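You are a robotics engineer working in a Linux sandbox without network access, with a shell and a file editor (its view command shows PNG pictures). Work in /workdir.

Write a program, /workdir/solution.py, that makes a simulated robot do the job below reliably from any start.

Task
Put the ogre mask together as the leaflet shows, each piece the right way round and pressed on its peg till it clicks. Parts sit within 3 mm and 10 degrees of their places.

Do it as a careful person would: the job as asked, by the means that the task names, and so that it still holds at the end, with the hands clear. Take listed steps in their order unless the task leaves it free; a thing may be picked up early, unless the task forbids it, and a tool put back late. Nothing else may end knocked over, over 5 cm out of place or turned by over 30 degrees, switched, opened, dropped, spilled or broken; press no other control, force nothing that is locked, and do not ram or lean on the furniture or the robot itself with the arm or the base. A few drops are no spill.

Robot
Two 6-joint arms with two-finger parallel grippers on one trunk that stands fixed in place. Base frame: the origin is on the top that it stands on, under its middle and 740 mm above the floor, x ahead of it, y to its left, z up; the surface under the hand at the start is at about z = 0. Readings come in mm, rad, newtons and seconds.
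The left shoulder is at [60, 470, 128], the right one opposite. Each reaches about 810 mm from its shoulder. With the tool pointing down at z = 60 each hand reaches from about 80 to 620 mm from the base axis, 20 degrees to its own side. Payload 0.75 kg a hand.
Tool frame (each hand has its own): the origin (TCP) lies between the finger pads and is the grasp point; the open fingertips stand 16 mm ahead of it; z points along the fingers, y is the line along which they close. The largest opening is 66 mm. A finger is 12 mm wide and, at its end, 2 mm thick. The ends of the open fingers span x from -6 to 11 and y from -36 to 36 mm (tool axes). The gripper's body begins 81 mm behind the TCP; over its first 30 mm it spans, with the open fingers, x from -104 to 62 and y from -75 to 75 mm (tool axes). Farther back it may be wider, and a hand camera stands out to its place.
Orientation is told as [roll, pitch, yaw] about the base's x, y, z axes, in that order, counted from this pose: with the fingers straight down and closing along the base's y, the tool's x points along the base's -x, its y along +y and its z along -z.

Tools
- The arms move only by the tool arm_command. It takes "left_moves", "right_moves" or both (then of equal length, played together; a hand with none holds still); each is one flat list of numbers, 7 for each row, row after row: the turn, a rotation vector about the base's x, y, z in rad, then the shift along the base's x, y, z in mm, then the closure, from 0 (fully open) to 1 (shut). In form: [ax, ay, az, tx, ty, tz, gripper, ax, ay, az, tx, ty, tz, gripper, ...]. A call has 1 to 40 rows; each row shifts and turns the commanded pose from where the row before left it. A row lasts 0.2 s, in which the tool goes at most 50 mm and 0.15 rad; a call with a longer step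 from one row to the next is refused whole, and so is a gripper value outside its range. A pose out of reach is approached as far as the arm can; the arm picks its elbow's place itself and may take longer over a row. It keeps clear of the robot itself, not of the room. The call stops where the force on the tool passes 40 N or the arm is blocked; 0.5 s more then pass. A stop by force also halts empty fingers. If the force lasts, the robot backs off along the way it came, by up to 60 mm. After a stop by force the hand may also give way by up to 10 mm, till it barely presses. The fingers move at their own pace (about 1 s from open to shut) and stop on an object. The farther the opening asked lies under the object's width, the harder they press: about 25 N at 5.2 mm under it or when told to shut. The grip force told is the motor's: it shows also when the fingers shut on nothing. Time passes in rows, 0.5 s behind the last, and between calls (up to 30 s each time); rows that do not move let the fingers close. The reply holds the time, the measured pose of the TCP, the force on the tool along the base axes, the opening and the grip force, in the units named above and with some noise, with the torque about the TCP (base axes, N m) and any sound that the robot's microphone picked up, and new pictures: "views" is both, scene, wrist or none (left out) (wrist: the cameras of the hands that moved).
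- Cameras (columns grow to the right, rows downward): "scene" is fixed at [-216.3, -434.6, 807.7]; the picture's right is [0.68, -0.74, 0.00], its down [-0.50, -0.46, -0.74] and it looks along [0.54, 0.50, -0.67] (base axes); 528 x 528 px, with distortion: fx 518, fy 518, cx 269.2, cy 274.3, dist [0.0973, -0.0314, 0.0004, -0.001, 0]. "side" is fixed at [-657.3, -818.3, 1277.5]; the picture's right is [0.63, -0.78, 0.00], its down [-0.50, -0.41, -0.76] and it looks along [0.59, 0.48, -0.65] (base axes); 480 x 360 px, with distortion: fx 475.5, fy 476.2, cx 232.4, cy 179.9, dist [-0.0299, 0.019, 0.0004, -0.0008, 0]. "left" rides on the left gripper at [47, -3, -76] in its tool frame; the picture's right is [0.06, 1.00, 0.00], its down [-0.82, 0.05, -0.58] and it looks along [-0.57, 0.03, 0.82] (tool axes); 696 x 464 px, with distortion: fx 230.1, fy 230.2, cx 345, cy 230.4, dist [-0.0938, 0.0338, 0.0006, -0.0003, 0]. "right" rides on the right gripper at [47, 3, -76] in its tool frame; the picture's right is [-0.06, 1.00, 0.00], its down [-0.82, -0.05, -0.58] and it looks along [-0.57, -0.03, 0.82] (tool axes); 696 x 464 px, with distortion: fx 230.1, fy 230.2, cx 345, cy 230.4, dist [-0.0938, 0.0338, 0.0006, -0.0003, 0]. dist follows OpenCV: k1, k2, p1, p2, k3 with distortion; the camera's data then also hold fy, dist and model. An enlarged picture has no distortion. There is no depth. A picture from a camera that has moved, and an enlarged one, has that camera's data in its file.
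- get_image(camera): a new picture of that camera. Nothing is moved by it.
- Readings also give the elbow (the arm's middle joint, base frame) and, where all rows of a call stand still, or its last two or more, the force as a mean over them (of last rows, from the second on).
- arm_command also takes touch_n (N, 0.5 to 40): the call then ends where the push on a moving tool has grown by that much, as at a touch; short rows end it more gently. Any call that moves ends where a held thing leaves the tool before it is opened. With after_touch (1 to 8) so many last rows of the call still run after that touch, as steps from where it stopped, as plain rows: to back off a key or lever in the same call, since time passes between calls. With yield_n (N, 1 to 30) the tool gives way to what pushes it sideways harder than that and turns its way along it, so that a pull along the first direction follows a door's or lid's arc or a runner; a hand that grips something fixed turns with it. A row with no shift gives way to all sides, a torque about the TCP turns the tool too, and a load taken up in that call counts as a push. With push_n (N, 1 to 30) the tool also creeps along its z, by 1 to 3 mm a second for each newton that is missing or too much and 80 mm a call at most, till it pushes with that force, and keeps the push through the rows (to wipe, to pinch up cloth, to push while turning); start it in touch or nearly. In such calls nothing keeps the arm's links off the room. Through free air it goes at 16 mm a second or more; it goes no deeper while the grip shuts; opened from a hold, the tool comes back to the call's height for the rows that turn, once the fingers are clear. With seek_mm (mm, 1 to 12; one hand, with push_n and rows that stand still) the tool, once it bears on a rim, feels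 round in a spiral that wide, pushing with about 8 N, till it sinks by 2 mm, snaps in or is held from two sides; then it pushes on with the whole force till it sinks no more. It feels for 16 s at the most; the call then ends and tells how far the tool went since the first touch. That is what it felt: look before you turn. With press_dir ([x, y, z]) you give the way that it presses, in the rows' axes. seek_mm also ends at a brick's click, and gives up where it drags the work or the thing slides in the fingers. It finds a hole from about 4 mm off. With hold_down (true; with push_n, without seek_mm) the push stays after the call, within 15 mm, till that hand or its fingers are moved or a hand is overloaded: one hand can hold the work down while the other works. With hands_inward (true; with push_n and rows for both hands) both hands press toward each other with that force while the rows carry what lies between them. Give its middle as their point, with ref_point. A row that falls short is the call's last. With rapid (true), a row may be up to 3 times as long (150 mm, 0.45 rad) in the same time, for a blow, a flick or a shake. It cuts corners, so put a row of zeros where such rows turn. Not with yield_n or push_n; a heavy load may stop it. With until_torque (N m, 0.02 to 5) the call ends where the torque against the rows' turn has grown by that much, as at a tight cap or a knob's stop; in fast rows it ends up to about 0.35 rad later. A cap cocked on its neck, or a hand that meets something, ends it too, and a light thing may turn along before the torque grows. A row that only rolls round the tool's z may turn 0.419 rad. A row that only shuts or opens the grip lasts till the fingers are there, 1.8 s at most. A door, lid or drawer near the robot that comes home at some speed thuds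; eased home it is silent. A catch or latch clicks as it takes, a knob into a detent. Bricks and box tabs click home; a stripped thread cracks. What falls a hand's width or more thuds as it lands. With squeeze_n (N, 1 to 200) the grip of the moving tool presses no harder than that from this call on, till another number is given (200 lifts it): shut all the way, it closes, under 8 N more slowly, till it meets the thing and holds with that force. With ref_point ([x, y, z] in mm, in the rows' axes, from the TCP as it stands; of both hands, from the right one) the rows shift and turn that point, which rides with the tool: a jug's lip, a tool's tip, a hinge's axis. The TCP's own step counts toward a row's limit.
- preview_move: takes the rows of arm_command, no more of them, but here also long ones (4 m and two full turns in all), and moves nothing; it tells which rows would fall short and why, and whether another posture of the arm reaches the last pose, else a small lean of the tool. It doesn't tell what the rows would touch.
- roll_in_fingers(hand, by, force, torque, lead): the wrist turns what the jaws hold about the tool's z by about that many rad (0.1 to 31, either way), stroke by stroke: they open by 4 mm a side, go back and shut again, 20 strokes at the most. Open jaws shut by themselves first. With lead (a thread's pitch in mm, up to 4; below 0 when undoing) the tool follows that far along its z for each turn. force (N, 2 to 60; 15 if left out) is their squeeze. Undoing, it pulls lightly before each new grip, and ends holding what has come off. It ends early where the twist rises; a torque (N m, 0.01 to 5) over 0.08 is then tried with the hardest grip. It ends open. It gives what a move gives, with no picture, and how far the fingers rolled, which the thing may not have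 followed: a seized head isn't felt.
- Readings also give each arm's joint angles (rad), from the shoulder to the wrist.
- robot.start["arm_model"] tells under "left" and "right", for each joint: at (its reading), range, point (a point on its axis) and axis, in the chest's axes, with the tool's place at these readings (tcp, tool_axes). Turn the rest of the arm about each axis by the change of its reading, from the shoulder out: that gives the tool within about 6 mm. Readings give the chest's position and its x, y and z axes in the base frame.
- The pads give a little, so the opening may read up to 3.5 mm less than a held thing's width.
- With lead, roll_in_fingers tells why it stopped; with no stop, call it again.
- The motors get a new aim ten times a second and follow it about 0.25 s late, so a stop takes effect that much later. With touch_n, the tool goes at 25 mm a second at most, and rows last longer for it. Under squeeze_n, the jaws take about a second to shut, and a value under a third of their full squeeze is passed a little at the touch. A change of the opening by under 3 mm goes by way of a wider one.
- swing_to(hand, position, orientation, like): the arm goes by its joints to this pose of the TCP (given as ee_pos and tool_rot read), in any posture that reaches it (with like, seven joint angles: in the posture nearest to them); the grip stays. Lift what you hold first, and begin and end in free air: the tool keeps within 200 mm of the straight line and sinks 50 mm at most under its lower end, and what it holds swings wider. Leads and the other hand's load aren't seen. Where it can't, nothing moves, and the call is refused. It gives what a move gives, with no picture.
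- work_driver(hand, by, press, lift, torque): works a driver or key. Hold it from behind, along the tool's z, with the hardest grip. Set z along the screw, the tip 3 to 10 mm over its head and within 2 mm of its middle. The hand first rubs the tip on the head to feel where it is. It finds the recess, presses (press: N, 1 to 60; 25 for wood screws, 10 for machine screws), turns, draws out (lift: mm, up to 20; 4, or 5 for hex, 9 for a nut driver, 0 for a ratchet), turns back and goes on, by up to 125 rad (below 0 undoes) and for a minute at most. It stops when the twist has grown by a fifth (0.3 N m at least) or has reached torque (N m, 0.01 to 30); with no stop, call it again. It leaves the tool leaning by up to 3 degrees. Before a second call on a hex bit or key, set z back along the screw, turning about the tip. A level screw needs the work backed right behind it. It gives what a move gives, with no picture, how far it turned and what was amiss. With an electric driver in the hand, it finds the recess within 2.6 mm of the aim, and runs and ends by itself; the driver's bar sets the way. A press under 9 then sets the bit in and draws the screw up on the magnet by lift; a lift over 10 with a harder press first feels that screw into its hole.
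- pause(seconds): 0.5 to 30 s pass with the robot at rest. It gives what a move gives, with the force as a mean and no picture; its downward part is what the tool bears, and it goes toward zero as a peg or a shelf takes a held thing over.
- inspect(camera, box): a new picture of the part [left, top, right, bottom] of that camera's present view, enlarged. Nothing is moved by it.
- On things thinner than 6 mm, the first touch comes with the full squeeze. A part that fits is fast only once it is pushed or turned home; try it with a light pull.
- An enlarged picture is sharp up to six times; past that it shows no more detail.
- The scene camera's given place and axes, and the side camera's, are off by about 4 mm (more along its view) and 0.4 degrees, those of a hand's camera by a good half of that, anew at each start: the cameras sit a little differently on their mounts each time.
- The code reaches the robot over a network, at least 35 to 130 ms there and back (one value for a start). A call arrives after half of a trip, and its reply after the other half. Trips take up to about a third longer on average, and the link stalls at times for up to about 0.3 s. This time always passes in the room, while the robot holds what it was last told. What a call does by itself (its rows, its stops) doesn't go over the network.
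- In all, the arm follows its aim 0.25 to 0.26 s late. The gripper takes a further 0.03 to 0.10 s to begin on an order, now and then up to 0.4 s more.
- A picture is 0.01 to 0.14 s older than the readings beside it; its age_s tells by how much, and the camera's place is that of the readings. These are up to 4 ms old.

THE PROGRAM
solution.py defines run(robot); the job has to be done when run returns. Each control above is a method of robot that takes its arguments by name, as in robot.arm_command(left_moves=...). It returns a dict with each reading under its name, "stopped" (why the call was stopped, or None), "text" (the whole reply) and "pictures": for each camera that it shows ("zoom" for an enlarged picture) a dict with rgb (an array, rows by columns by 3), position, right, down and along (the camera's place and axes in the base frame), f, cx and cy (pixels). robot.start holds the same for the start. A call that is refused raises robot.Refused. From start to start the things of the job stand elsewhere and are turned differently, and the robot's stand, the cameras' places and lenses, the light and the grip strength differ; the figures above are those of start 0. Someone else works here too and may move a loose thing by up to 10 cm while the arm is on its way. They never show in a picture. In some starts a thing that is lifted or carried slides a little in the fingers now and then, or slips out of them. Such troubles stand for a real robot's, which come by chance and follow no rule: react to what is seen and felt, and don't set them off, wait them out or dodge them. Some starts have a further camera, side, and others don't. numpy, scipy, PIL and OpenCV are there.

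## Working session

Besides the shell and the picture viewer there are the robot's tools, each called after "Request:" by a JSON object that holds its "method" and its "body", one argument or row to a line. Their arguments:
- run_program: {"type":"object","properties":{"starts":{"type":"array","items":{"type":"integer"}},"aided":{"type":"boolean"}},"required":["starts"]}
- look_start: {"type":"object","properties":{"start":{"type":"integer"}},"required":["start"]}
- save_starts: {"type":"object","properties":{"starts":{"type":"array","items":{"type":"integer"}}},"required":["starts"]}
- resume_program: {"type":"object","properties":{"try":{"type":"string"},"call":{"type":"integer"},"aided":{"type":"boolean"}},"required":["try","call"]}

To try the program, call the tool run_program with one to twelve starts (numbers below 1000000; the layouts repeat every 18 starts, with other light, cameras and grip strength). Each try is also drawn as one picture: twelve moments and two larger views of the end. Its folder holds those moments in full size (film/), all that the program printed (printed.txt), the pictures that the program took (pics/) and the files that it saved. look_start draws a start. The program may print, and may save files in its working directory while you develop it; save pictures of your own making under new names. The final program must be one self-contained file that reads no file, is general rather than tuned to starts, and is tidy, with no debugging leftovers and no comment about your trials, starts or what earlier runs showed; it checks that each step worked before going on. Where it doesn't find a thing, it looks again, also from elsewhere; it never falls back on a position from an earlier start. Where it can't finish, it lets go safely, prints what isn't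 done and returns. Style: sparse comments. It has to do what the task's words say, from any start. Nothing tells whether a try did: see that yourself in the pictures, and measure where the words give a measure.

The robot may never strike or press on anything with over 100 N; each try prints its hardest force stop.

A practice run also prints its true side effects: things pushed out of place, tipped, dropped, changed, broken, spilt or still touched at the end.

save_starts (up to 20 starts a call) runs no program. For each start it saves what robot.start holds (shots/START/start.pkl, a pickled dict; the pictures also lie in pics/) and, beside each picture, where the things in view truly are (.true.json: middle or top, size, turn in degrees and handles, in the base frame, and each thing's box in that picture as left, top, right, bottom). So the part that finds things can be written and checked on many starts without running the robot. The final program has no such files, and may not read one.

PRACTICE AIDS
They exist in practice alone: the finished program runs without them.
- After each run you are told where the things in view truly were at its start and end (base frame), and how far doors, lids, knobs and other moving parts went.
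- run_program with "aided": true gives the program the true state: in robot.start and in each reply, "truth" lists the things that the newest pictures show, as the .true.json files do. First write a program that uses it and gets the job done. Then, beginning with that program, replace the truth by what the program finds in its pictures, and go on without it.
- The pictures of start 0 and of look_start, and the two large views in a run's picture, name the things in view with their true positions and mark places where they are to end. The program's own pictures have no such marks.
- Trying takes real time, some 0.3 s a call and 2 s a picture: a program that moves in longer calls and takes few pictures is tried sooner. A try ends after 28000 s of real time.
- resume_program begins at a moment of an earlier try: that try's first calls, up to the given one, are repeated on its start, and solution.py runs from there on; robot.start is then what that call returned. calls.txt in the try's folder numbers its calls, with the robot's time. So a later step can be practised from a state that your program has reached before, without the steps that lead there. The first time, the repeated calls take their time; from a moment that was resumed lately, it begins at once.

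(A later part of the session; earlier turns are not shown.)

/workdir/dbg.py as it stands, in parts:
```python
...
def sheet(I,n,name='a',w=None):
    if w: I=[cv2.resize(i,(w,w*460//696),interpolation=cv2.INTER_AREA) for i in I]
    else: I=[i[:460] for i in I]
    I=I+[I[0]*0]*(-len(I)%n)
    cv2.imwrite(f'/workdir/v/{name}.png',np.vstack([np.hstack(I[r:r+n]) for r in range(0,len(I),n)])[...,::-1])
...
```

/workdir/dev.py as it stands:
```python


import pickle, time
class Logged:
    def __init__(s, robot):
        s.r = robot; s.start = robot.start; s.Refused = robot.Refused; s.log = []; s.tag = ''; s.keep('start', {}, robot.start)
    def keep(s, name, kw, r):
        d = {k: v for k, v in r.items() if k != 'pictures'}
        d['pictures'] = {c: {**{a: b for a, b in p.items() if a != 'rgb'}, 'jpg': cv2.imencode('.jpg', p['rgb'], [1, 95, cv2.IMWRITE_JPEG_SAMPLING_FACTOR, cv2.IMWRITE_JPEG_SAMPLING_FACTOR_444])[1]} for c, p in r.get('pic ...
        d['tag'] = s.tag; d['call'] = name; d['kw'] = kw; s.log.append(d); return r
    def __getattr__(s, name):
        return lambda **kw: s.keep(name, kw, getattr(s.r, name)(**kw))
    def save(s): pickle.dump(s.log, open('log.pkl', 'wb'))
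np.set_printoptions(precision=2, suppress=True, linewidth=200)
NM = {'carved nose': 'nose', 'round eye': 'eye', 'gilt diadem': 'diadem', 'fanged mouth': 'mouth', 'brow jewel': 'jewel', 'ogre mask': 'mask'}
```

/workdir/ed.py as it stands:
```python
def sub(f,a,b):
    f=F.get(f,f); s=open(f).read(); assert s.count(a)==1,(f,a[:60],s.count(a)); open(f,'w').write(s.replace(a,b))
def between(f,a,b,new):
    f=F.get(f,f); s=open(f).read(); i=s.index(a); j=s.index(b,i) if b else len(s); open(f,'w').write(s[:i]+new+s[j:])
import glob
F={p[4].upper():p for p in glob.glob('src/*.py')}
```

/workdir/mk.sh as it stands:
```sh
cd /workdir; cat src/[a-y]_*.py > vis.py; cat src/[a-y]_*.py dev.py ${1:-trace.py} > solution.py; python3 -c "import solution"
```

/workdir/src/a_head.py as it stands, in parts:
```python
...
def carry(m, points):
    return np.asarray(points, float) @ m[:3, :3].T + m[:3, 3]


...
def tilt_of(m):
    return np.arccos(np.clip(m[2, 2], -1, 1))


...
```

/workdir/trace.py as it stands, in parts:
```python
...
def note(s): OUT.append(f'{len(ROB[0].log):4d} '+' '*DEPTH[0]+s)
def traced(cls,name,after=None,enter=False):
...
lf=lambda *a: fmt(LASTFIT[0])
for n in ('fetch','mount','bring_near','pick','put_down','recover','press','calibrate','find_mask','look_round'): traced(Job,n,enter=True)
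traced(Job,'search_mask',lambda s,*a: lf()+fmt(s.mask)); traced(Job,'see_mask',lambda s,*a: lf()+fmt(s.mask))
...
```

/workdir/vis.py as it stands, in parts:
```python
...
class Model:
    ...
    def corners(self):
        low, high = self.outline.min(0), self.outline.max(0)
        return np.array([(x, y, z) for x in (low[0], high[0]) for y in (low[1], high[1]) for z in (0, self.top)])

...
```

```bash
cd /workdir && cat src/b_models.py; cut -c1-150 src/c_parts.py; cat dbg.py tr.py stats.py show.py calls.py; ls runs | tail -30; nproc
```

```text
# ---------------------------------------------------------------- models

WOOD, PALE, RED, BLACK = (160, 135, 90), (205, 175, 120), (190, 55, 45), (50, 44, 40)
GOLD, WHITE, GREEN, BLUE = (205, 150, 45), (225, 215, 190), (55, 100, 48), (42, 68, 130)
ORANGE, PINK, BROWN = (225, 90, 48), (235, 135, 140), (70, 46, 34)


def path(*numbers):
    return np.array(numbers, float).reshape(-1, 2)


def whole(half):
    """The closed outline of which this is the right half, from the top down."""
    return np.vstack([half, half[-2:0:-1] * (-1, 1)])


def oval(x, y, a, b=None, n=32):
    t = (np.arange(n) + 0.5) * 2 * np.pi / n
    return np.c_[x + a * np.sin(t), y + (b or a) * np.cos(t)]


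def oblong(x, y, a, b):
    return path(a, b, a, -b, -a, -b, -a, b) + (x, y)


def spiral(x, y, start, outer, inner, sweep):
    t = np.linspace(0, 1, 60)
    angle, radius = np.radians(start + sweep * t), outer + (inner - outer) * t
    return np.c_[x + radius * np.cos(angle), y + radius * np.sin(angle)]


def leaf(x0, y0, x1, y1, width):
    along = np.array([x1 - x0, y1 - y0])
    half = whole(path(0, 1, 0.8, 0.63, 1, 0.44, 1, 0.34, 0.77, 0.2, 0, 0))
    return (x0, y0) + half[:, 1:] * along + half[:, :1] * width * unit(along[::-1] * (1, -1))


def resample(line, step, closed):
    """Points at even steps along a line, with their left-hand normals."""
    line = np.vstack([line, line[:1]]) if closed else line
    run = np.r_[0, np.cumsum(norm(np.diff(line, axis=0)))]
    count = max(2, int(round(run[-1] / step)))
    at = lambda s: np.c_[np.interp(s, run, line[:, 0]), np.interp(s, run, line[:, 1])]
    s = (np.arange(count) + 0.5) * run[-1] / count
    return at(s), unit(at(s + 0.2) - at(s - 0.2))[:, ::-1] * (-1, 1)


def lookup(image, uv):
    """Bilinear values of an image at points (..., 2); 0 outside it."""
    grid = uv.reshape(-1, uv.shape[-2], 2).astype(np.float32)
    values = cv2.remap(image, grid, None, cv2.INTER_LINEAR)
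    return values.reshape(uv.shape[:-1] + image.shape[2:])


def fill(image, uv, colour, line=cv2.LINE_8):
    cv2.fillPoly(image, [np.round(np.clip(uv, -1e5, 1e5) * 16).astype(np.int32)], colour, line, 4)


class Model:
    """An upright body with a rounded, painted top. Marks are (colour, line, width),
    filled where the width is 0, and are painted on both sides of the y axis. It looks
    the same after a turn by `period`, which is 0 for a round one."""
    SCALE = 8

    def __init__(self, colour, outline, wall, top, rounding, marks=(), ridge=None, period=2 * np.pi):
        self.colour, self.outline, self.marks, self.period = colour, outline, marks, period
        self.wall, self.top, self.rounding, self.ridge = wall, top, rounding, ridge
        self.radius = norm(outline).max()
        self.rim, self.outward = resample(outline, 1.2, True)
        self.span = int(self.radius) + 10
        size = 2 * self.span * self.SCALE + 1
        inside = np.zeros((size, size), np.uint8)
        fill(inside, self.texel(outline), 1)
        self.depth = np.maximum(cv2.distanceTransform(inside, cv2.DIST_L2, 5) - 1, 0) / self.SCALE
        texture = np.full((size, size, 3), colour, np.uint8)
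        edges = []
        for paint, line, width in marks:
            for side in (1, -1) if abs(line[:, 0].min() + line[:, 0].max()) > 0.1 else (1,):
                uv = self.texel(line * (side, 1))
                if width:
                    cv2.polylines(texture, [np.round(uv * 16).astype(np.int32)], False, paint,
                                  max(1, round(width * self.SCALE) - 1), cv2.LINE_AA, 4)
                else:
                    fill(texture, uv, paint)
                edges.append(np.hstack(resample(line * (side, 1), 1.5, not width)))
        self.edges = np.vstack(edges) if edges else np.zeros((0, 4))
        self.texture = texture
        self.blurred = {}

    @cached_property
    def underside(self):
        """The flat base, which bears the same marks and the socket."""
        socket = oblong(0, 0, 7.35, 3.85) if self.period else oval(0, 0, 0.365 * self.radius)
        hollow = tuple(int(0.45 * value) for value in self.colour)
        return Model(self.colour, self.outline, 0, 0, 1, [*self.marks, (hollow, socket, 0)])

    def texel(self, xy):
        return (xy + self.span) * self.SCALE

    def height(self, xy):
        slope = 1 if self.ridge is None else np.interp(xy[..., 1], *self.ridge.T)
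        inset = np.minimum(lookup(self.depth, self.texel(xy)) / self.rounding, 1)
        return slope * (self.wall + (self.top - self.wall) * np.sqrt(1 - (1 - inset) ** 2))

    def surface(self, xy):
        return np.concatenate([xy, self.height(xy)[..., None]], -1)

    def paint(self, xy, blur):
        if blur not in self.blurred:
            self.blurred[blur] = cv2.GaussianBlur(self.texture, (0, 0), blur * self.SCALE)
        return lookup(self.blurred[blur], self.texel(xy)).astype(np.float32)

    def corners(self):
        low, high = self.outline.min(0), self.outline.max(0)
        return np.array([(x, y, z) for x in (low[0], high[0]) for y in (low[1], high[1]) for z in (0, self.top)])

    def rings(self):
        """The body as level rings of points, from its foot up."""
        insets = self.rounding * np.array([0, 0.03, 0.08, 0.15, 0.25, 0.4, 0.6, 0.85])
        xy = self.rim - insets[:, None, None] * self.outward
        stray = lookup(self.depth, self.texel(xy)) < 0.4 * insets[:, None] - 0.1
        upper = self.surface(np.where(stray[..., None], self.rim, xy))
        return np.concatenate([[np.c_[self.rim, np.zeros(len(self.rim))]], upper])


class Mask(Model):
    """The blank. Its origin is the foot of the nose's peg; y runs to the forehead."""

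    def __init__(self, outline, ear, skin, marks):
        grounds = [(RED, ear, 0), (BLACK, outline, 0)]
        super().__init__(WOOD, outline, 0, 0, 1, grounds + [(RED, skin, 0)] + marks)
        self.skin = skin
        rounded = lookup(self.depth, self.texel(self.edges[None, :, :2]))[0] < 5
        on_ear = (abs(self.edges[:, 0]) > 78) & (abs(self.edges[:, 0]) < 103) & (abs(self.edges[:, 1] - 8) < 8)
        self.edges = self.edges[~rounded | on_ear]

    def height(self, xy):
        return np.where(abs(xy[..., 0]) > 76, EAR_LEVEL, 0.0)


FACE_Z, EAR_LEVEL, PEG_HEIGHT = 30.0, -15.6, 8.0
FLAT_PEGS = [(0, 0, 0), (0, 87.9, 0), (0, -38, 0), (0, -72.1, 0), (36, 57, 0), (89.8, 8, EAR_LEVEL)]
EYE_PEG = (34.1, 26, 0)

MASK = Mask(
    whole(path(0, 109, 40, 106, 55, 101, 67, 88, 74, 50, 75, 10, 72, -30, 62, -65, 46, -89, 24, -104, 0, -107)),
    path(89, 50, 103, 44, 109, 28, 109, -8, 103, -25, 89, -31, 75, -25, 71, 10, 75, 44),
    whole(path(0, 72.2, 30.4, 71.8, 46.5, 67.9, 58, 59.9, 65.9, 46.6, 68.4, 29, 75.4, 19.1, 72.4, -29.2, 62.9, -38.1,
               56.7, -54.6, 48.2, -68.4, 36.1, -81.3, 22.7, -88.6, 0, -90.5)),
    [(PALE, oblong(x, y, 11.2, 6.15), 0) for x, y, _ in FLAT_PEGS]
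    + [(PALE, oval(*EYE_PEG[:2], 10), 0), (GOLD, oval(0, 62.05, 3.6), 0),
       (BLACK, spiral(46, -8.15, 114, 12.47, 1.53, 601), 0.9),
       (BLACK, path(7.9, 51.9, 4.5, 45.6, 3.2, 41.4, 2.1, 36.1), 0.9),
       (BLACK, path(22.6, 7.7, 27.9, 6, 33.5, 5.3, 39.7, 6.5, 52, 11.9), 0.9)]
    + [(PALE, spiral(x, y, a, 4.55, 0.5, 610), 0.7) for x, y, a in [
        (59.9, 67.85, -156), (66.9, 49.9, -123), (56.85, -62.7, 17), (46.8, -76.9, 170), (36, -87.9, -101),
        (21.9, -96, 180), (7.95, -97.9, 101)]])


def painted_leaf(colour, x0, y0, x1, y1, width, rim):
    tip = unit(np.array([x1 - x0, y1 - y0])) * rim
    return [(BLACK, leaf(x0, y0, x1, y1, width), 0),
            (colour, leaf(*(x0, y0) + 1.5 * tip, *(x1, y1) - 2.6 * tip, width - rim), 0)]


# Each piece has its origin at the mouth of its socket and lies as on the mask.
PIECES = {
    'nose': Model(
        ORANGE, whole(path(0, 28.4, 5.7, 28.3, 7.1, 27.6, 8.5, 25.9, 9.7, 22.6, 10.4, 18.2, 10.7, 13.2, 11.5, 8.1,
                           12.9, 3.6, 14.7, 0.8, 17.6, -1.5, 19.9, -4.2, 21.3, -8, 21.5, -11.4, 20.7, -14.9,
                           18.3, -18.5, 14.5, -21.1, 9.5, -22.9, 4.4, -23.6, 0, -23.7)),
        21.4, 30, 8,
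        [(BLACK, spiral(12, -12, 57, 6, 0.7, 612), 0.9),
         (BLACK, path(-6, 13, 0, 15, 6, 13), 0.65), (BLACK, path(-6, 8, 0, 10, 6, 8), 0.65)],
        ridge=path(-12, 1, 0, 0.92, 12, 0.785, 29, 0.6)),
    'eye': Model(WHITE, oval(0, 0, 15.05, n=48), 7.2, 19, 15,
                 [(GOLD, oval(0, 0, 7.55), 0), (BLACK, oval(0, 0, 4.95), 0)], period=0),
    'diadem': Model(
        GOLD, whole(path(0, 31.9, 7.2, 25.3, 15.1, 18.7, 19.7, 15.9, 24.3, 14.8, 27.5, 15.1, 31.5, 15.6, 34.4, 14.9,
                         37.1, 12.8, 40.7, 9.7, 44.6, 8, 49.2, 7.8, 52.2, 6.3, 54.8, 2.3, 56.4, -2.9, 57, -8.2,
                         56.1, -11.6, 54.1, -12.7, 0, -13)),
        12.4, 15, 5,
        painted_leaf(RED, 0, 12.2, 0, 25.9, 3.5, 0.45) + painted_leaf(RED, 15.9, -5, 19.2, 11.4, 4.1, 0.5)
        + painted_leaf(GREEN, 26.9, -4.9, 31.7, 9.4, 3.7, 0.45) + painted_leaf(RED, 37.9, -4.7, 43.9, 7.1, 3.2, 0.45)
        + [(BLACK, path(-53, -7, 53, -7), 0.5)] + [(WHITE, oval(x, -9.7, 1.6, n=12), 0) for x in range(0, 51, 5)]),
    'eyebrow': Model(
        BLACK, whole(path(0, 9.5, 6, 9.2, 12.9, 7.8, 18.5, 5.3, 22.5, 1.6, 24.8, -2.5, 25.5, -6.2, 24.8, -8.7,
                          22.2, -9.5, 17.2, -8.5, 9.7, -6.7, 4.7, -6.1, 0, -6)),
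        11.7, 15, 4.6,
        [(WHITE, path(3 + 3 * i, 4.85 - 0.6 * i, 1.2 + 3 * i, -3.9 - 0.37 * i), 0.45) for i in range(7)]),
    'mouth': Model(
        PINK, whole(path(0, 11.7, 15.3, 11.3, 22, 11.8, 27, 13.1, 30.7, 14.5, 32.7, 14.6, 34.8, 13.3, 36.4, 10.3,
                         36.9, 7, 36.3, 2.4, 34, -2.9, 30, -7.6, 24.7, -11.5, 18.7, -13.7, 12.7, -14.6, 0, -14.8)),
        12.1, 14.8, 5,
        [(BLACK, whole(path(0, 3.7, 4, 5.9, 13.2, 6.5, 24.7, 6.5, 31, 13.6, 28.8, -0.85, 25.9, -6.5, 21.3, -7.5,
                            19.8, -5.9, 15.9, -7.3, 4, -7.7, 0, -5.8)), 0),
         (WHITE, path(30, 11.6, 27.9, -0.65, 25.4, -5.7, 21.6, -6.7, 20.7, -4.8, 21.9, -0.65, 25.2, 5.8), 0)]
        + [(WHITE, whole(path(0, 5.1, 1.5, 5.1, 2.8, 2.3, 2.8, -2.3, 1.5, -5.1, 0, -5.1)) + (x, -0.15), 0)
           for x in (3.1, 9.35, 15.6)]),
    'moustache': Model(
        BROWN, whole(path(0, 7.9, 5, 8.15, 13.7, 8.85, 21, 8.4, 28.3, 6.8, 34.3, 5.4, 38.3, 5, 42.3, 5.5, 46, 7.5,
                          49.3, 10.8, 51.3, 12.3, 52.8, 11.6, 54, 7.8, 53.6, 3.8, 51.2, -0.7, 46.4, -6, 40.3, -9.7,
                          33, -11.6, 23, -12.25, 15.7, -11.75, 9, -10.25, 4.3, -9.4, 0, -9.25)),
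        12, 15.2, 6.5,
        [(GOLD, path(*line, 50, 7.8), 0.6) for line in [
            (2, 6.9, 15.7, 5.3, 25.7, 3.2, 31, 2.1, 35.5, 1.75, 40, 2.3, 43, 3.4, 46, 5.1),
            (2, 2.85, 16.3, 1.4, 26.3, 0, 33, -0.6, 37.5, -0.2, 41, 1, 44, 2.9),
            (2, -1.15, 16.3, -2.6, 26.3, -3.3, 32.3, -3.3, 36, -2.5, 39.5, -1, 43, 1.3),
            (2, -5.15, 12, -6.3, 19, -6.7, 26.3, -6.55, 33, -5.7, 38, -3.7, 42, -0.8, 46, 3.2)]]),
    'ear ornament': Model(
        GREEN, whole(path(0, 35.8, 4.8, 29, 8.7, 22.3, 11.2, 16, 12.3, 9.7, 12.7, 0, 12.3, -9.7, 11.2, -16,
                          8.7, -22.3, 4.8, -29, 0, -35.8)),
        16.5, 20, 6,
        painted_leaf(GOLD, 0, 7.55, 0, 31.8, 5.6, 0.6) + painted_leaf(GOLD, 0, -7.55, 0, -31.8, 5.6, 0.6)
        + [(BLACK, oval(0, 0, 7.15), 0), (GOLD, oval(0, 0, 6.6), 0), (RED, oval(0, 0, 3.5), 0)], period=np.pi),
    'jewel': Model(BLUE, oval(0, 0, 9.95, n=48), 6.7, 16, 10, period=0),
}

from vis import *
import pickle
def load(run):
    L=pickle.load(open(f'runs/{run}/log.pkl','rb'))
    for i,d in enumerate(L):
        for k,x in L[max(i-1,0)].items():
            if k.startswith(('left_','right_')): d.setdefault(k,x)
        for p in d['pictures'].values(): p['rgb']=cv2.imdecode(p['jpg'],1)
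    return L
def overlay(view,model,place,im=None,col=(0,255,255)):
    im=np.clip(view.rgb,0,255).astype(np.uint8).copy() if im is None else im
    P=[model.surface(model.edges[None,:,:2])[0]] if len(model.edges) else []
    if model is not MASK: P.append(silhouette(model,view,place)[0])
    for u in view.pixel(carry(place,np.vstack(P))):
        if view.shows(u): cv2.circle(im,tuple(np.round(u*16).astype(int)),18,col,-1,cv2.LINE_AA,4)
    return im
def sheet(I,n,name='a',w=None):
    if w: I=[cv2.resize(i,(w,w*460//696),interpolation=cv2.INTER_AREA) for i in I]
    else: I=[i[:460] for i in I]
    I=I+[I[0]*0]*(-len(I)%n)
    cv2.imwrite(f'/workdir/v/{name}.png',np.vstack([np.hstack(I[r:r+n]) for r in range(0,len(I),n)])[...,::-1])
np.set_printoptions(precision=2,suppress=True,linewidth=170)
import json,glob
NM = {'carved nose': 'nose', 'round eye': 'eye', 'gilt diadem': 'diadem', 'fanged mouth': 'mouth', 'brow jewel': 'jewel', 'ogre mask': 'mask'}
def truth(i):
    tr={(NM.get(t['name'],t['name']),*t['centre'][:2],t.get('yaw')) for f in glob.glob(f'/workdir/shots/{i%18}/pics/*.true.json') for t in json.load(open(f))['things'] if 'centre' in t}
    out=[]
    for n,x,y,a in sorted(tr,key=lambda t:t[:3]):
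        if n=='mask': out.append((n,flat(x,y,30,np.radians(a))))
        elif n in PIECES:
            m=PIECES[n]; c=(m.outline.max(0)+m.outline.min(0))/2; out.append((n,flat(x,y,0,np.radians(a))@flat(-c[0],-c[1],0)))
    return out
PEGS=[np.array(p)*(s,1,1) for p in FLAT_PEGS+[EYE_PEG] for s in (1,-1)]
def hid(v,place,h=None):
    h=v.blank() if h is None else h.copy()
    for p in PEGS:
        o=oval(0,0,5.2,n=12) if abs(p[0])==EYE_PEG[0] else oblong(0,0,7.1,3.5)
        v.cover(h,carry(place,np.vstack([np.c_[o,0*o[:,0]],np.c_[o*.8,0*o[:,0]+8]])+p))
    return h
# truth changes over a run: python3 tr.py RUN name [a b]
import sys,pickle,numpy as np
L=pickle.load(open(f'runs/{sys.argv[1]}/log.pkl','rb')); last={}
a,b=(int(sys.argv[3]),int(sys.argv[4])) if len(sys.argv)>3 else (0,99999)
for i,d in enumerate(L):
    T=d.get('truth') or []
    T=T.get('things',[]) if isinstance(T,dict) else T
    now=[(tuple(t['centre']),t.get('yaw'),t.get('tilt')) for t in T if sys.argv[2] in t['name'] and 'centre' in t]
    if now and now!=last and a<=i<b: print(i,d['call'][:3],now)
    last=now or last
import sys,re,numpy as np,collections,glob
np.set_printoptions(precision=1,suppress=True,linewidth=150)
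runs=sorted(r for p in sys.argv[1:] for r in glob.glob(f'runs/{p}*'))
S=collections.defaultdict(list); J=collections.defaultdict(list); P=collections.Counter(); OFF=collections.defaultdict(list); pops=[]; PR=collections.Counter()
num=lambda s: np.array(re.findall(r'-?\d+\.\d+',s),float)
for run in runs:
    T=open(run+'/trace.txt').read().split('\n'); name=None; pressing=False
    for i,l in enumerate(T):
        if '> mount' in l: name=l.split('> mount ')[1].split(' <')[0]; pressing=False; P[name]+=1
        if '> press' in l: pressing=True; PR[name]+=1
        if 'pop' in l or ('**' in l and 'None heard=snap' not in l): pops.append((run[5:],name,l.strip()[:90]))
        if ' push R' in l and not pressing:
            snap='snap' in T[i-1] and '**' in T[i-1]; nxt=[t for t in T[i+1:i+5] if 'see_both' in t]
            if nxt and ' rel ' in nxt[0]:
                r=num(nxt[0].split(' rel ')[1]); (S if snap or np.linalg.norm(r[:3])<4.7 else J)[name].append(r)
        if ' offset R' in l and 'None' not in l: OFF[name].append(num(l.split(')<')[-1]))
for n in P:
    a=np.array(S[n]); j=np.array(J[n]).reshape(-1,6)
    print(f'{n:13s} mounts {P[n]} on {len(a)} jams {len(j)} press {PR[n]} rel',a.mean(0),'sd',a.std(0),'off',np.mean(OFF[n],0)[:3] if OFF[n] else '',len(OFF[n]),'jam z',np.sort(j[:,2])[:6])
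for p in pops: print(p)
from dbg import *
import sys
run=sys.argv[1]; L=load(run); I=[]
for a in sys.argv[3:]:
    i=int(a)
    while not L[i]['pictures']: i-=1
    d=L[i]; v=View(list(d['pictures'].values())[0]); im=np.clip(v.rgb,0,255).astype(np.uint8).copy()
    last={}
    for f in d.get('fits',[]):
        k=f[0][0][0]
        if k not in last or f[3]>last[k][3] or k=='mask': last[k]=f
    for k,(bodies,guess,place,share,count) in last.items():
        for n,seat in bodies:
            if n: overlay(v,PIECES.get(n,MASK),place@seat,im,(0,255,255) if k=='mask' else (255,255,0))
    cv2.putText(im,f'{i} '+' '.join(f'{k}:{f[3]:.2f}' for k,f in last.items()),(5,20),0,.6,(255,255,255),2)
    I.append(im)
sheet(I,int(sys.argv[2]))
import sys,pickle,numpy as np
run,a,b=sys.argv[1],int(sys.argv[2]),int(sys.argv[3])
L=pickle.load(open(f'runs/{run}/log.pkl','rb'))
for i in range(a,min(b,len(L))):
    d=L[i]; kw=d['kw']
    if d['call']=='arm_command':
        s='left' if 'left_moves' in kw else 'right'; m=np.array(kw[s+'_moves']).reshape(-1,7)
        print(i,f"t{d['clock']:.0f}",s[0],len(m),'cmd',np.round(m[:,3:6].sum(0),1),np.round(np.degrees(m[:,:3].sum(0)),1),'g%.2f'%m[-1,6],'pos',d[s+'_ee_pos'],'F',d[s+'_ft_force'],'w',d[s+'_grip_width'],d[s+'_gripper_force'],d.get('heard') or '',d['stopped'] or '')
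    else: print(i,d['call'],d.get('heard') or '')
012_start10
013_start10
014_start1
015_start1
015_start4
016_start1
016_start4
017_start1
018_start1
019_start0
019_start2
019_start3
019_start4
020_start0
021_start10
021_start11
021_start12
021_start5
021_start6
021_start7
021_start8
021_start9
022_start13
022_start14
022_start15
022_start16
022_start17
022_start18
022_start24
022_start26
2
```

```bash
cd /workdir && cat > p1.py <<'EOF'
from ed import *
sub('trace.py',"for n in ('fetch','mount','bring_near','pick','put_down','recover','press','calibrate','find_mask','look_round'): traced(Job,n,enter=True)",
"""for n in ('fetch','mount','bring_near','pick','put_down','recover','press','calibrate','find_mask','look_round','move_stray','retrieve','set_aside'): traced(Job,n,enter=True)
def true_of(name,near=None):
    for d in ROB[0].log[::-1][:6]:
        T=d.get('truth') or []; T=T.get('things',[]) if isinstance(T,dict) else T
        T=[t for t in T if NM.get(t['name'],t['name'])==name and 'centre' in t]
        if T: return ' true '+' '.join(f"{t['centre']} yaw {t.get('yaw')} tilt {t.get('tilt')}" for t in T)
    return ''
traced(Job,'find_stray',lambda s,n,*a: true_of(n),enter=True); traced(Job,'odd_spot'); traced(Job,'take',lambda s,a,*r: f'w {a.width}')
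traced(Job,'study',lambda s,a,n,*r: true_of(n),enter=True)
_far=fit_all_round
def fit_all_round(model,looks,place):
    s,p=_far(model,looks,place); note(f'all round {s:.2f} tilt {np.degrees(tilt_of(p)):.0f} mid {carry(p,model.corners().mean(0)).round(1)}'); return s,p""")
EOF
PYTHONPATH=. python3 p1.py && bash mk.sh
```

```text
(no output)
```

Request:
{"method": "run_program", "body": {
  "starts": [24,13,14,26],
  "aided": true
}}

```text
start 24: the simulator could not run this start; take another

start 13: the program ran to its end; ended at 928 s after 719 calls; force stops 0; side effects: none; picture: runs/023_start13/film.png
truly, at the start (base frame, mm): ogre mask middle [244.0, -142.0, 19.0], turned -104.0 degrees; carved nose middle [328.0, 50.0, 15.0], turned -99.0 degrees; round eye middle [375.0, 247.0, 10.0], turned -76.0 degrees; round eye middle [481.0, 226.0, 10.0], turned -9.0 degrees; gilt diadem middle [412.0, 72.0, 12.0], turned -98.0 degrees; eyebrow middle [100.0, 4.0, 8.0], turned 163.0 degrees; eyebrow middle [226.0, 193.0, 8.0], turned 162.0 degrees; fanged mouth middle [150.0, 265.0, 8.0], turned -128.0 degrees; moustache middle [333.0, 160.0, 8.0], turned -99.0 degrees; ear ornament middle [512.0, 133.0, 10.0], turned -106.0 degrees; ear ornament middle [386.0, 346.0, 10.0], turned 31.0 degrees; brow jewel middle [313.0, 325.0, 8.0], turned -20.0 degrees; leaflet middle [583.0, -159.0, 133.0], turned -99.0 degrees
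truly, at the end (base frame, mm): ogre mask middle [242.0, -146.0, 19.0], turned -104.0 degrees; carved nose middle [243.0, -146.0, 45.0], turned -104.0 degrees; round eye middle [274.0, -119.0, 40.0], turned -94.0 degrees; round eye middle [257.0, -185.0, 40.0], turned -26.0 degrees; gilt diadem middle [334.0, -170.0, 42.0], turned -104.0 degrees; eyebrow middle [286.0, -195.0, 38.0], turned -104.0 degrees; eyebrow middle [304.0, -125.0, 38.0], turned -105.0 degrees; fanged mouth middle [170.0, -128.0, 38.0], turned -104.0 degrees; moustache middle [203.0, -136.0, 38.0], turned -105.0 degrees; ear ornament middle [225.0, -235.0, 24.0], turned -104.0 degrees; ear ornament middle [270.0, -60.0, 24.0], turned -104.0 degrees; brow jewel middle [328.0, -168.0, 53.0], turned -32.0 degrees; leaflet middle [583.0, -159.0, 133.0], turned -99.0 degrees; enamel tin middle [518.0, -569.0, 26.0], turned -99.0 degrees; enamel tin middle [586.0, -525.0, 26.0], turned -99.0 degrees; desk fan speed dial middle [539.0, 679.0, 202.0], turned to 0.0 degrees (shut 0.0, open 120.0)
truly, parts that move: desk fan speed dial turns from 0 (shut) to 120 (open) degrees: 0 at the start, 0 to 0 on the way, 0 at the end
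The mask is put together.
cpu 98 mounted 11 setbacks 0 []

start 14: the simulator could not run this start; take another

start 26: the program ran to its end; ended at 952 s after 666 calls; force stops 0; side effects: none; picture: runs/023_start26/film.png
truly, at the start (base frame, mm): ogre mask middle [280.0, -110.0, 19.0], turned -99.0 degrees; carved nose middle [99.0, 108.0, 15.0], turned 137.0 degrees; round eye middle [119.0, -13.0, 10.0], turned -91.0 degrees; round eye middle [220.0, 175.0, 10.0], turned -172.0 degrees; gilt diadem middle [421.0, 67.0, 12.0], turned -104.0 degrees; eyebrow middle [248.0, 35.0, 8.0], turned -105.0 degrees; eyebrow middle [288.0, 309.0, 8.0], turned 154.0 degrees; fanged mouth middle [125.0, 259.0, 8.0], turned 12.0 degrees; moustache middle [447.0, 221.0, 8.0], turned -135.0 degrees; ear ornament middle [515.0, 146.0, 10.0], turned 165.0 degrees; ear ornament middle [445.0, 358.0, 10.0], turned 154.0 degrees; brow jewel middle [377.0, 258.0, 8.0], turned 85.0 degrees; leaflet middle [579.0, -156.0, 133.0], turned -97.0 degrees; desk fan speed dial middle [539.0, 679.0, 202.0], turned to 0.0 degrees (shut 0.0, open 120.0); desk fan middle [608.0, 667.0, 355.0], turned -99.0 degrees
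truly, at the end (base frame, mm): ogre mask middle [279.0, -111.0, 19.0], turned -100.0 degrees; carved nose middle [280.0, -111.0, 45.0], turned -100.0 degrees; round eye middle [297.0, -149.0, 40.0], turned -132.0 degrees; round eye middle [309.0, -82.0, 40.0], turned 177.0 degrees; gilt diadem middle [373.0, -128.0, 42.0], turned -100.0 degrees; eyebrow middle [327.0, -156.0, 38.0], turned -100.0 degrees; eyebrow middle [339.0, -85.0, 38.0], turned -101.0 degrees; fanged mouth middle [207.0, -99.0, 38.0], turned -100.0 degrees; moustache middle [240.0, -105.0, 38.0], turned -100.0 degrees; ear ornament middle [270.0, -201.0, 24.0], turned 81.0 degrees; ear ornament middle [300.0, -24.0, 24.0], turned 80.0 degrees; brow jewel middle [367.0, -126.0, 53.0], turned 75.0 degrees; leaflet middle [579.0, -156.0, 133.0], turned -97.0 degrees; enamel tin middle [518.0, -569.0, 26.0], turned -99.0 degrees; enamel tin middle [586.0, -525.0, 26.0], turned -99.0 degrees; desk fan speed dial middle [539.0, 679.0, 202.0], turned to 0.0 degrees (shut 0.0, open 120.0)
truly, parts that move: desk fan speed dial turns from 0 (shut) to 120 (open) degrees: 0 at the start, 0 to 0 on the way, 0 at the end
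The mask is put together.
cpu 90 mounted 11 setbacks 0 []
```

```bash
cd /workdir; ls runs/023*; free -g; df -h . | tail -1; du -sh runs; python3 stats.py 023
```

```text
runs/023_start13:
calls.txt
film
film.png
log.pkl
pics
printed.txt
solution.py
trace.txt

runs/023_start14:
pics
printed.txt
solution.py

runs/023_start24:
pics
printed.txt
solution.py

runs/023_start26:
calls.txt
film
film.png
log.pkl
pics
printed.txt
solution.py
trace.txt
               total        used        free      shared  buff/cache   available
Mem:               3           0           3           0           0           3
Swap:              0           0           0
/dev/vda        252G  2.9G   79G   4% /
1.2G	runsTraceback (most recent call last):
  File "/workdir/stats.py", line 7, in <module>
    T=open(run+'/trace.txt').read().split('\n'); name=None; pressing=False
      ~~~~^^^^^^^^^^^^^^^^^^
FileNotFoundError: [Errno 2] No such file or directory: 'runs/023_start14/trace.txt'
```

```bash
cd /workdir; for s in 14 24; do echo == $s; cat runs/023_start$s/printed.txt | tail -5; ls runs/023_start$s/pics | wc -l; ls runs/023_start$s/pics | tail -2; done; python3 stats.py 023_start13 023_start26
```

```text
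== 14
298
778_zoom.json
778_zoom.png
== 24
282
747_zoom.json
747_zoom.png
nose          mounts 2 on 0 jams 0 press 0 rel nan sd nan off [-0.1 -0.3  0.4] 2 jam z []
eye           mounts 4 on 0 jams 0 press 0 rel nan sd nan off [-0.1 -0.   0.8] 4 jam z []
diadem        mounts 2 on 0 jams 0 press 0 rel nan sd nan off [0.2 0.2 0.6] 2 jam z []
eyebrow       mounts 4 on 0 jams 0 press 0 rel nan sd nan off [0.4 0.3 0.3] 4 jam z []
mouth         mounts 2 on 0 jams 0 press 0 rel nan sd nan off [-0.1  0.3  0.6] 2 jam z []
moustache     mounts 2 on 2 jams 0 press 2 rel [ 0.7 -0.1  3.1  0.2  0.3 -0.1] sd [0.  0.2 0.6 0.1 0.2 0.1] off [ 0.2 -0.1  1.2] 2 jam z []
ear ornament  mounts 4 on 3 jams 2 press 4 rel [ 0.2  0.3  3.5  1.1  1.4 -0.1] sd [0.2 0.5 0.7 0.6 0.2 0.1] off [-0.2  0.3  0.4] 4 jam z [4.8 5.8]
jewel         mounts 2 on 0 jams 0 press 0 rel nan sd nan off [-0.2  0.2  0.6] 2 jam z []/workdir/stats.py:19: RuntimeWarning: Mean of empty slice.
  print(f'{n:13s} mounts {P[n]} on {len(a)} jams {len(j)} press {PR[n]} rel',a.mean(0),'sd',a.std(0),'off',np.mean(OFF[n],0)[:3] if OFF[n] else '',len(OFF[n]),'jam z',np.sort(j[:,2])[:6])
numpy/_core/_methods.py:144: RuntimeWarning: invalid value encountered in scalar divide
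  ret = ret.dtype.type(ret / rcount)
numpy/_core/_methods.py:222: RuntimeWarning: Degrees of freedom <= 0 for slice
  ret = _var(a, axis=axis, dtype=dtype, out=out, ddof=ddof,
numpy/_core/_methods.py:180: RuntimeWarning: invalid value encountered in divide
  arrmean = um.true_divide(arrmean, div, out=arrmean,
numpy/_core/_methods.py:214: RuntimeWarning: invalid value encountered in scalar divide
  ret = ret.dtype.type(ret / rcount)
```

```bash
cd /workdir && ls -la --time-style=full-iso runs/023_start14/pics | tail -3; ls -la --time-style=full-iso runs/023_start24/pics | tail -2; ls -la --time-style=full-iso runs/023_start13/pics | tail -2;  ls -la --time-style=full-iso runs/023_start13 runs/023_start26; dmesg 2>/dev/null | tail -5
python3 - <<'EOF'
from dbg import *
I=[]
for s in (14,24):
    F=sorted(glob.glob(f'runs/023_start{s}/pics/*.png'),key=lambda f:int(f.split('/')[-1].split('_')[0]))[-18::3]+[]
    for f in F:
        im=cv2.imread(f)[...,::-1].copy(); cv2.putText(im,f[10:],(5,25),0,.9,(255,255,255),2); I.append(im)
sheet(I,4,w=400)
EOF
```

```text
-rw-r--r-- 1 agent agent 308724 1970-01-01 00:00:00.000000000 +0000 768_zoom.png
-rw-r--r-- 1 agent agent    196 1970-01-01 00:00:00.000000000 +0000 778_zoom.json
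-rw-r--r-- 1 agent agent 316206 1970-01-01 00:00:00.000000000 +0000 778_zoom.png
-rw-r--r-- 1 agent agent    199 1970-01-01 00:00:00.000000000 +0000 747_zoom.json
-rw-r--r-- 1 agent agent 343851 1970-01-01 00:00:00.000000000 +0000 747_zoom.png
-rw-r--r-- 1 agent agent    196 1970-01-01 00:00:00.000000000 +0000 771_zoom.json
-rw-r--r-- 1 agent agent 428121 1970-01-01 00:00:00.000000000 +0000 771_zoom.png
runs/023_start13:
total 15576
drwxr-xr-x  4 agent agent     4096 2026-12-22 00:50:29.903153093 +0000 .
drwxr-xr-x 50 agent agent     4096 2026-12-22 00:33:05.815117110 +0000 ..
-rw-r--r--  1 agent agent    16580 1970-01-01 00:00:00.000000000 +0000 calls.txt
drwxr-xr-x  2 agent agent     4096 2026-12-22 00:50:29.403153076 +0000 film
-rw-r--r--  1 agent agent  1312738 1970-01-01 00:00:00.000000000 +0000 film.png
-rw-r--r--  1 agent agent 14443280 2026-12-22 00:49:33.987151166 +0000 log.pkl
drwxr-xr-x  2 agent agent    12288 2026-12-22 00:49:27.058522188 +0000 pics
-rw-r--r--  1 agent agent       58 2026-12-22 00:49:33.995788795 +0000 printed.txt
-rw-r--r--  1 agent agent    98421 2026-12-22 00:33:04.590876550 +0000 solution.py
-rw-r--r--  1 agent agent    34073 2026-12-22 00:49:33.995788795 +0000 trace.txt

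runs/023_start26:
total 14724
drwxr-xr-x  4 agent agent     4096 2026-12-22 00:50:12.419152491 +0000 .
drwxr-xr-x 50 agent agent     4096 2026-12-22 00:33:05.815117110 +0000 ..
-rw-r--r--  1 agent agent    15337 1970-01-01 00:00:00.000000000 +0000 calls.txt
drwxr-xr-x  2 agent agent     4096 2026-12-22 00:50:12.087152479 +0000 film
-rw-r--r--  1 agent agent  1311378 1970-01-01 00:00:00.000000000 +0000 film.png
-rw-r--r--  1 agent agent 13581003 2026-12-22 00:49:09.887150336 +0000 log.pkl
drwxr-xr-x  2 agent agent    12288 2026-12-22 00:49:04.755283065 +0000 pics
-rw-r--r--  1 agent agent       58 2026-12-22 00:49:09.907826177 +0000 printed.txt
-rw-r--r--  1 agent agent    98421 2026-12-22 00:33:00.559116928 +0000 solution.py
-rw-r--r--  1 agent agent    32359 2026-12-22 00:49:09.907826177 +0000 trace.txt
```

View /workdir/v/a.png

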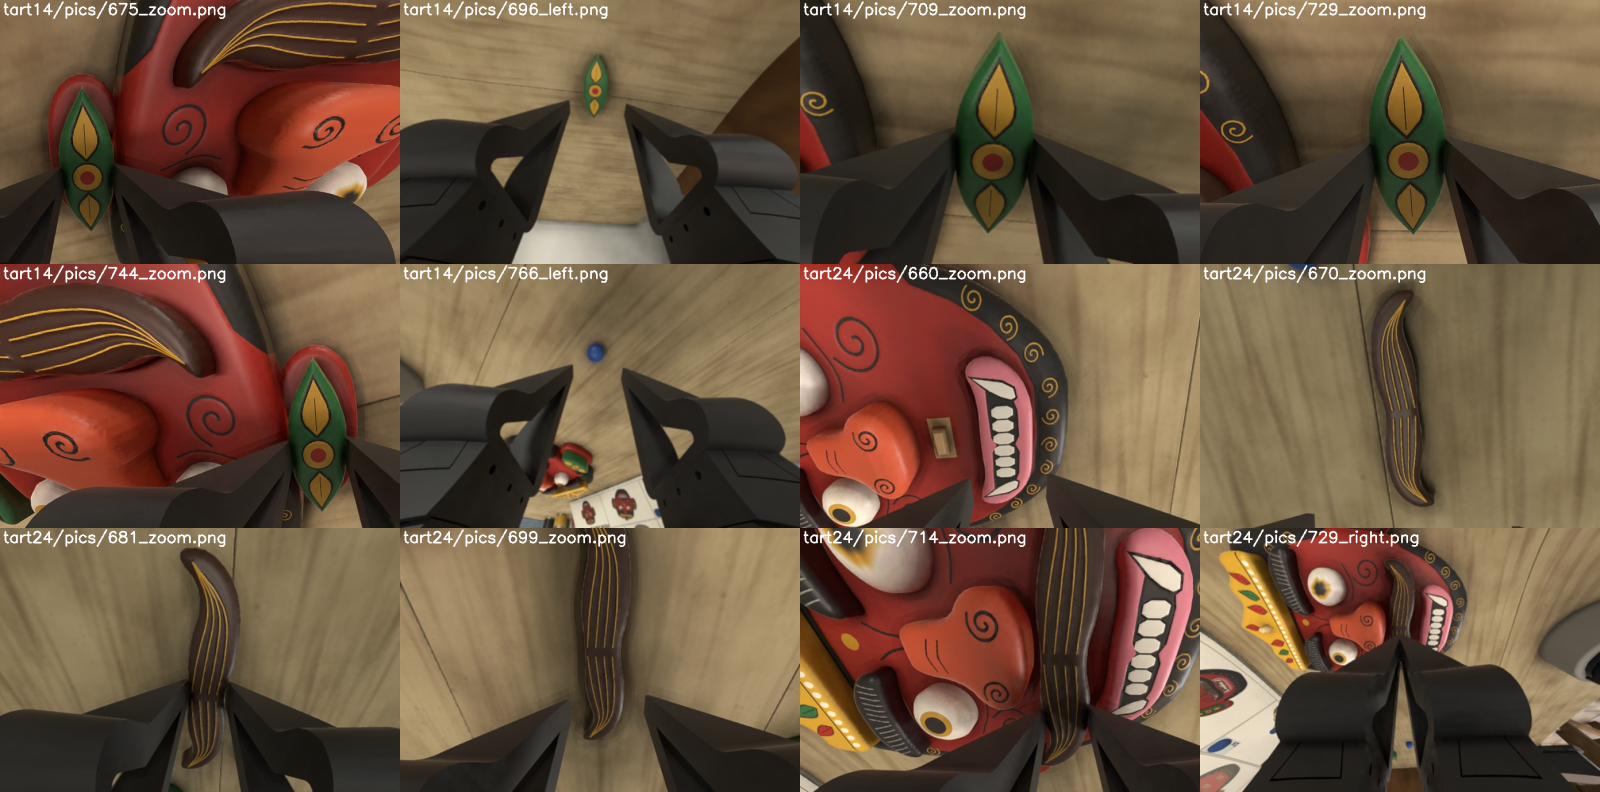

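```bash
cd /workdir && python3 - <<'EOF'
from dbg import *
I=[]
F=sorted(glob.glob(f'runs/023_start24/pics/*.png'),key=lambda f:int(f.split('/')[-1].split('_')[0]))
F=[f for f in F if 48<int(f.split('/')[-1].split('_')[0])<330]
print(len(F))
for f in F[::3][:42]:
    im=cv2.imread(f)[...,::-1].copy(); cv2.putText(im,f[22:],(5,35),0,1.3,(255,255,255),3); I.append(im)
sheet(I,6,w=280)
EOF
```

```text
49
```

View /workdir/v/a.png

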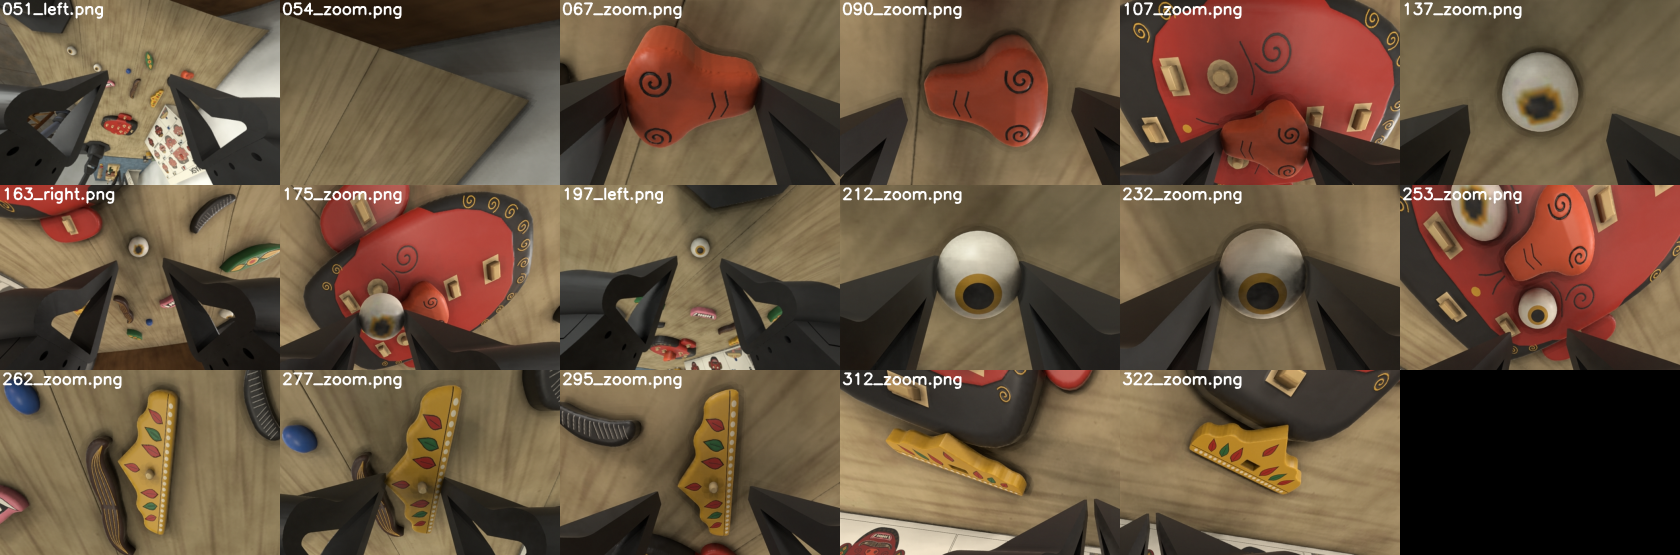

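```bash
cd /workdir && python3 - <<'EOF'
from dbg import *
I=[]
F=sorted(glob.glob(f'runs/023_start24/pics/*.png'),key=lambda f:int(f.split('/')[-1].split('_')[0]))
F=[f for f in F if 294<int(f.split('/')[-1].split('_')[0])<520]
print(len(F))
for f in F[:42]:
    im=cv2.imread(f)[...,::-1].copy(); cv2.putText(im,f[22:],(5,35),0,1.3,(255,255,255),3); I.append(im)
sheet(I,6,w=280)
EOF
```

```text
34
```

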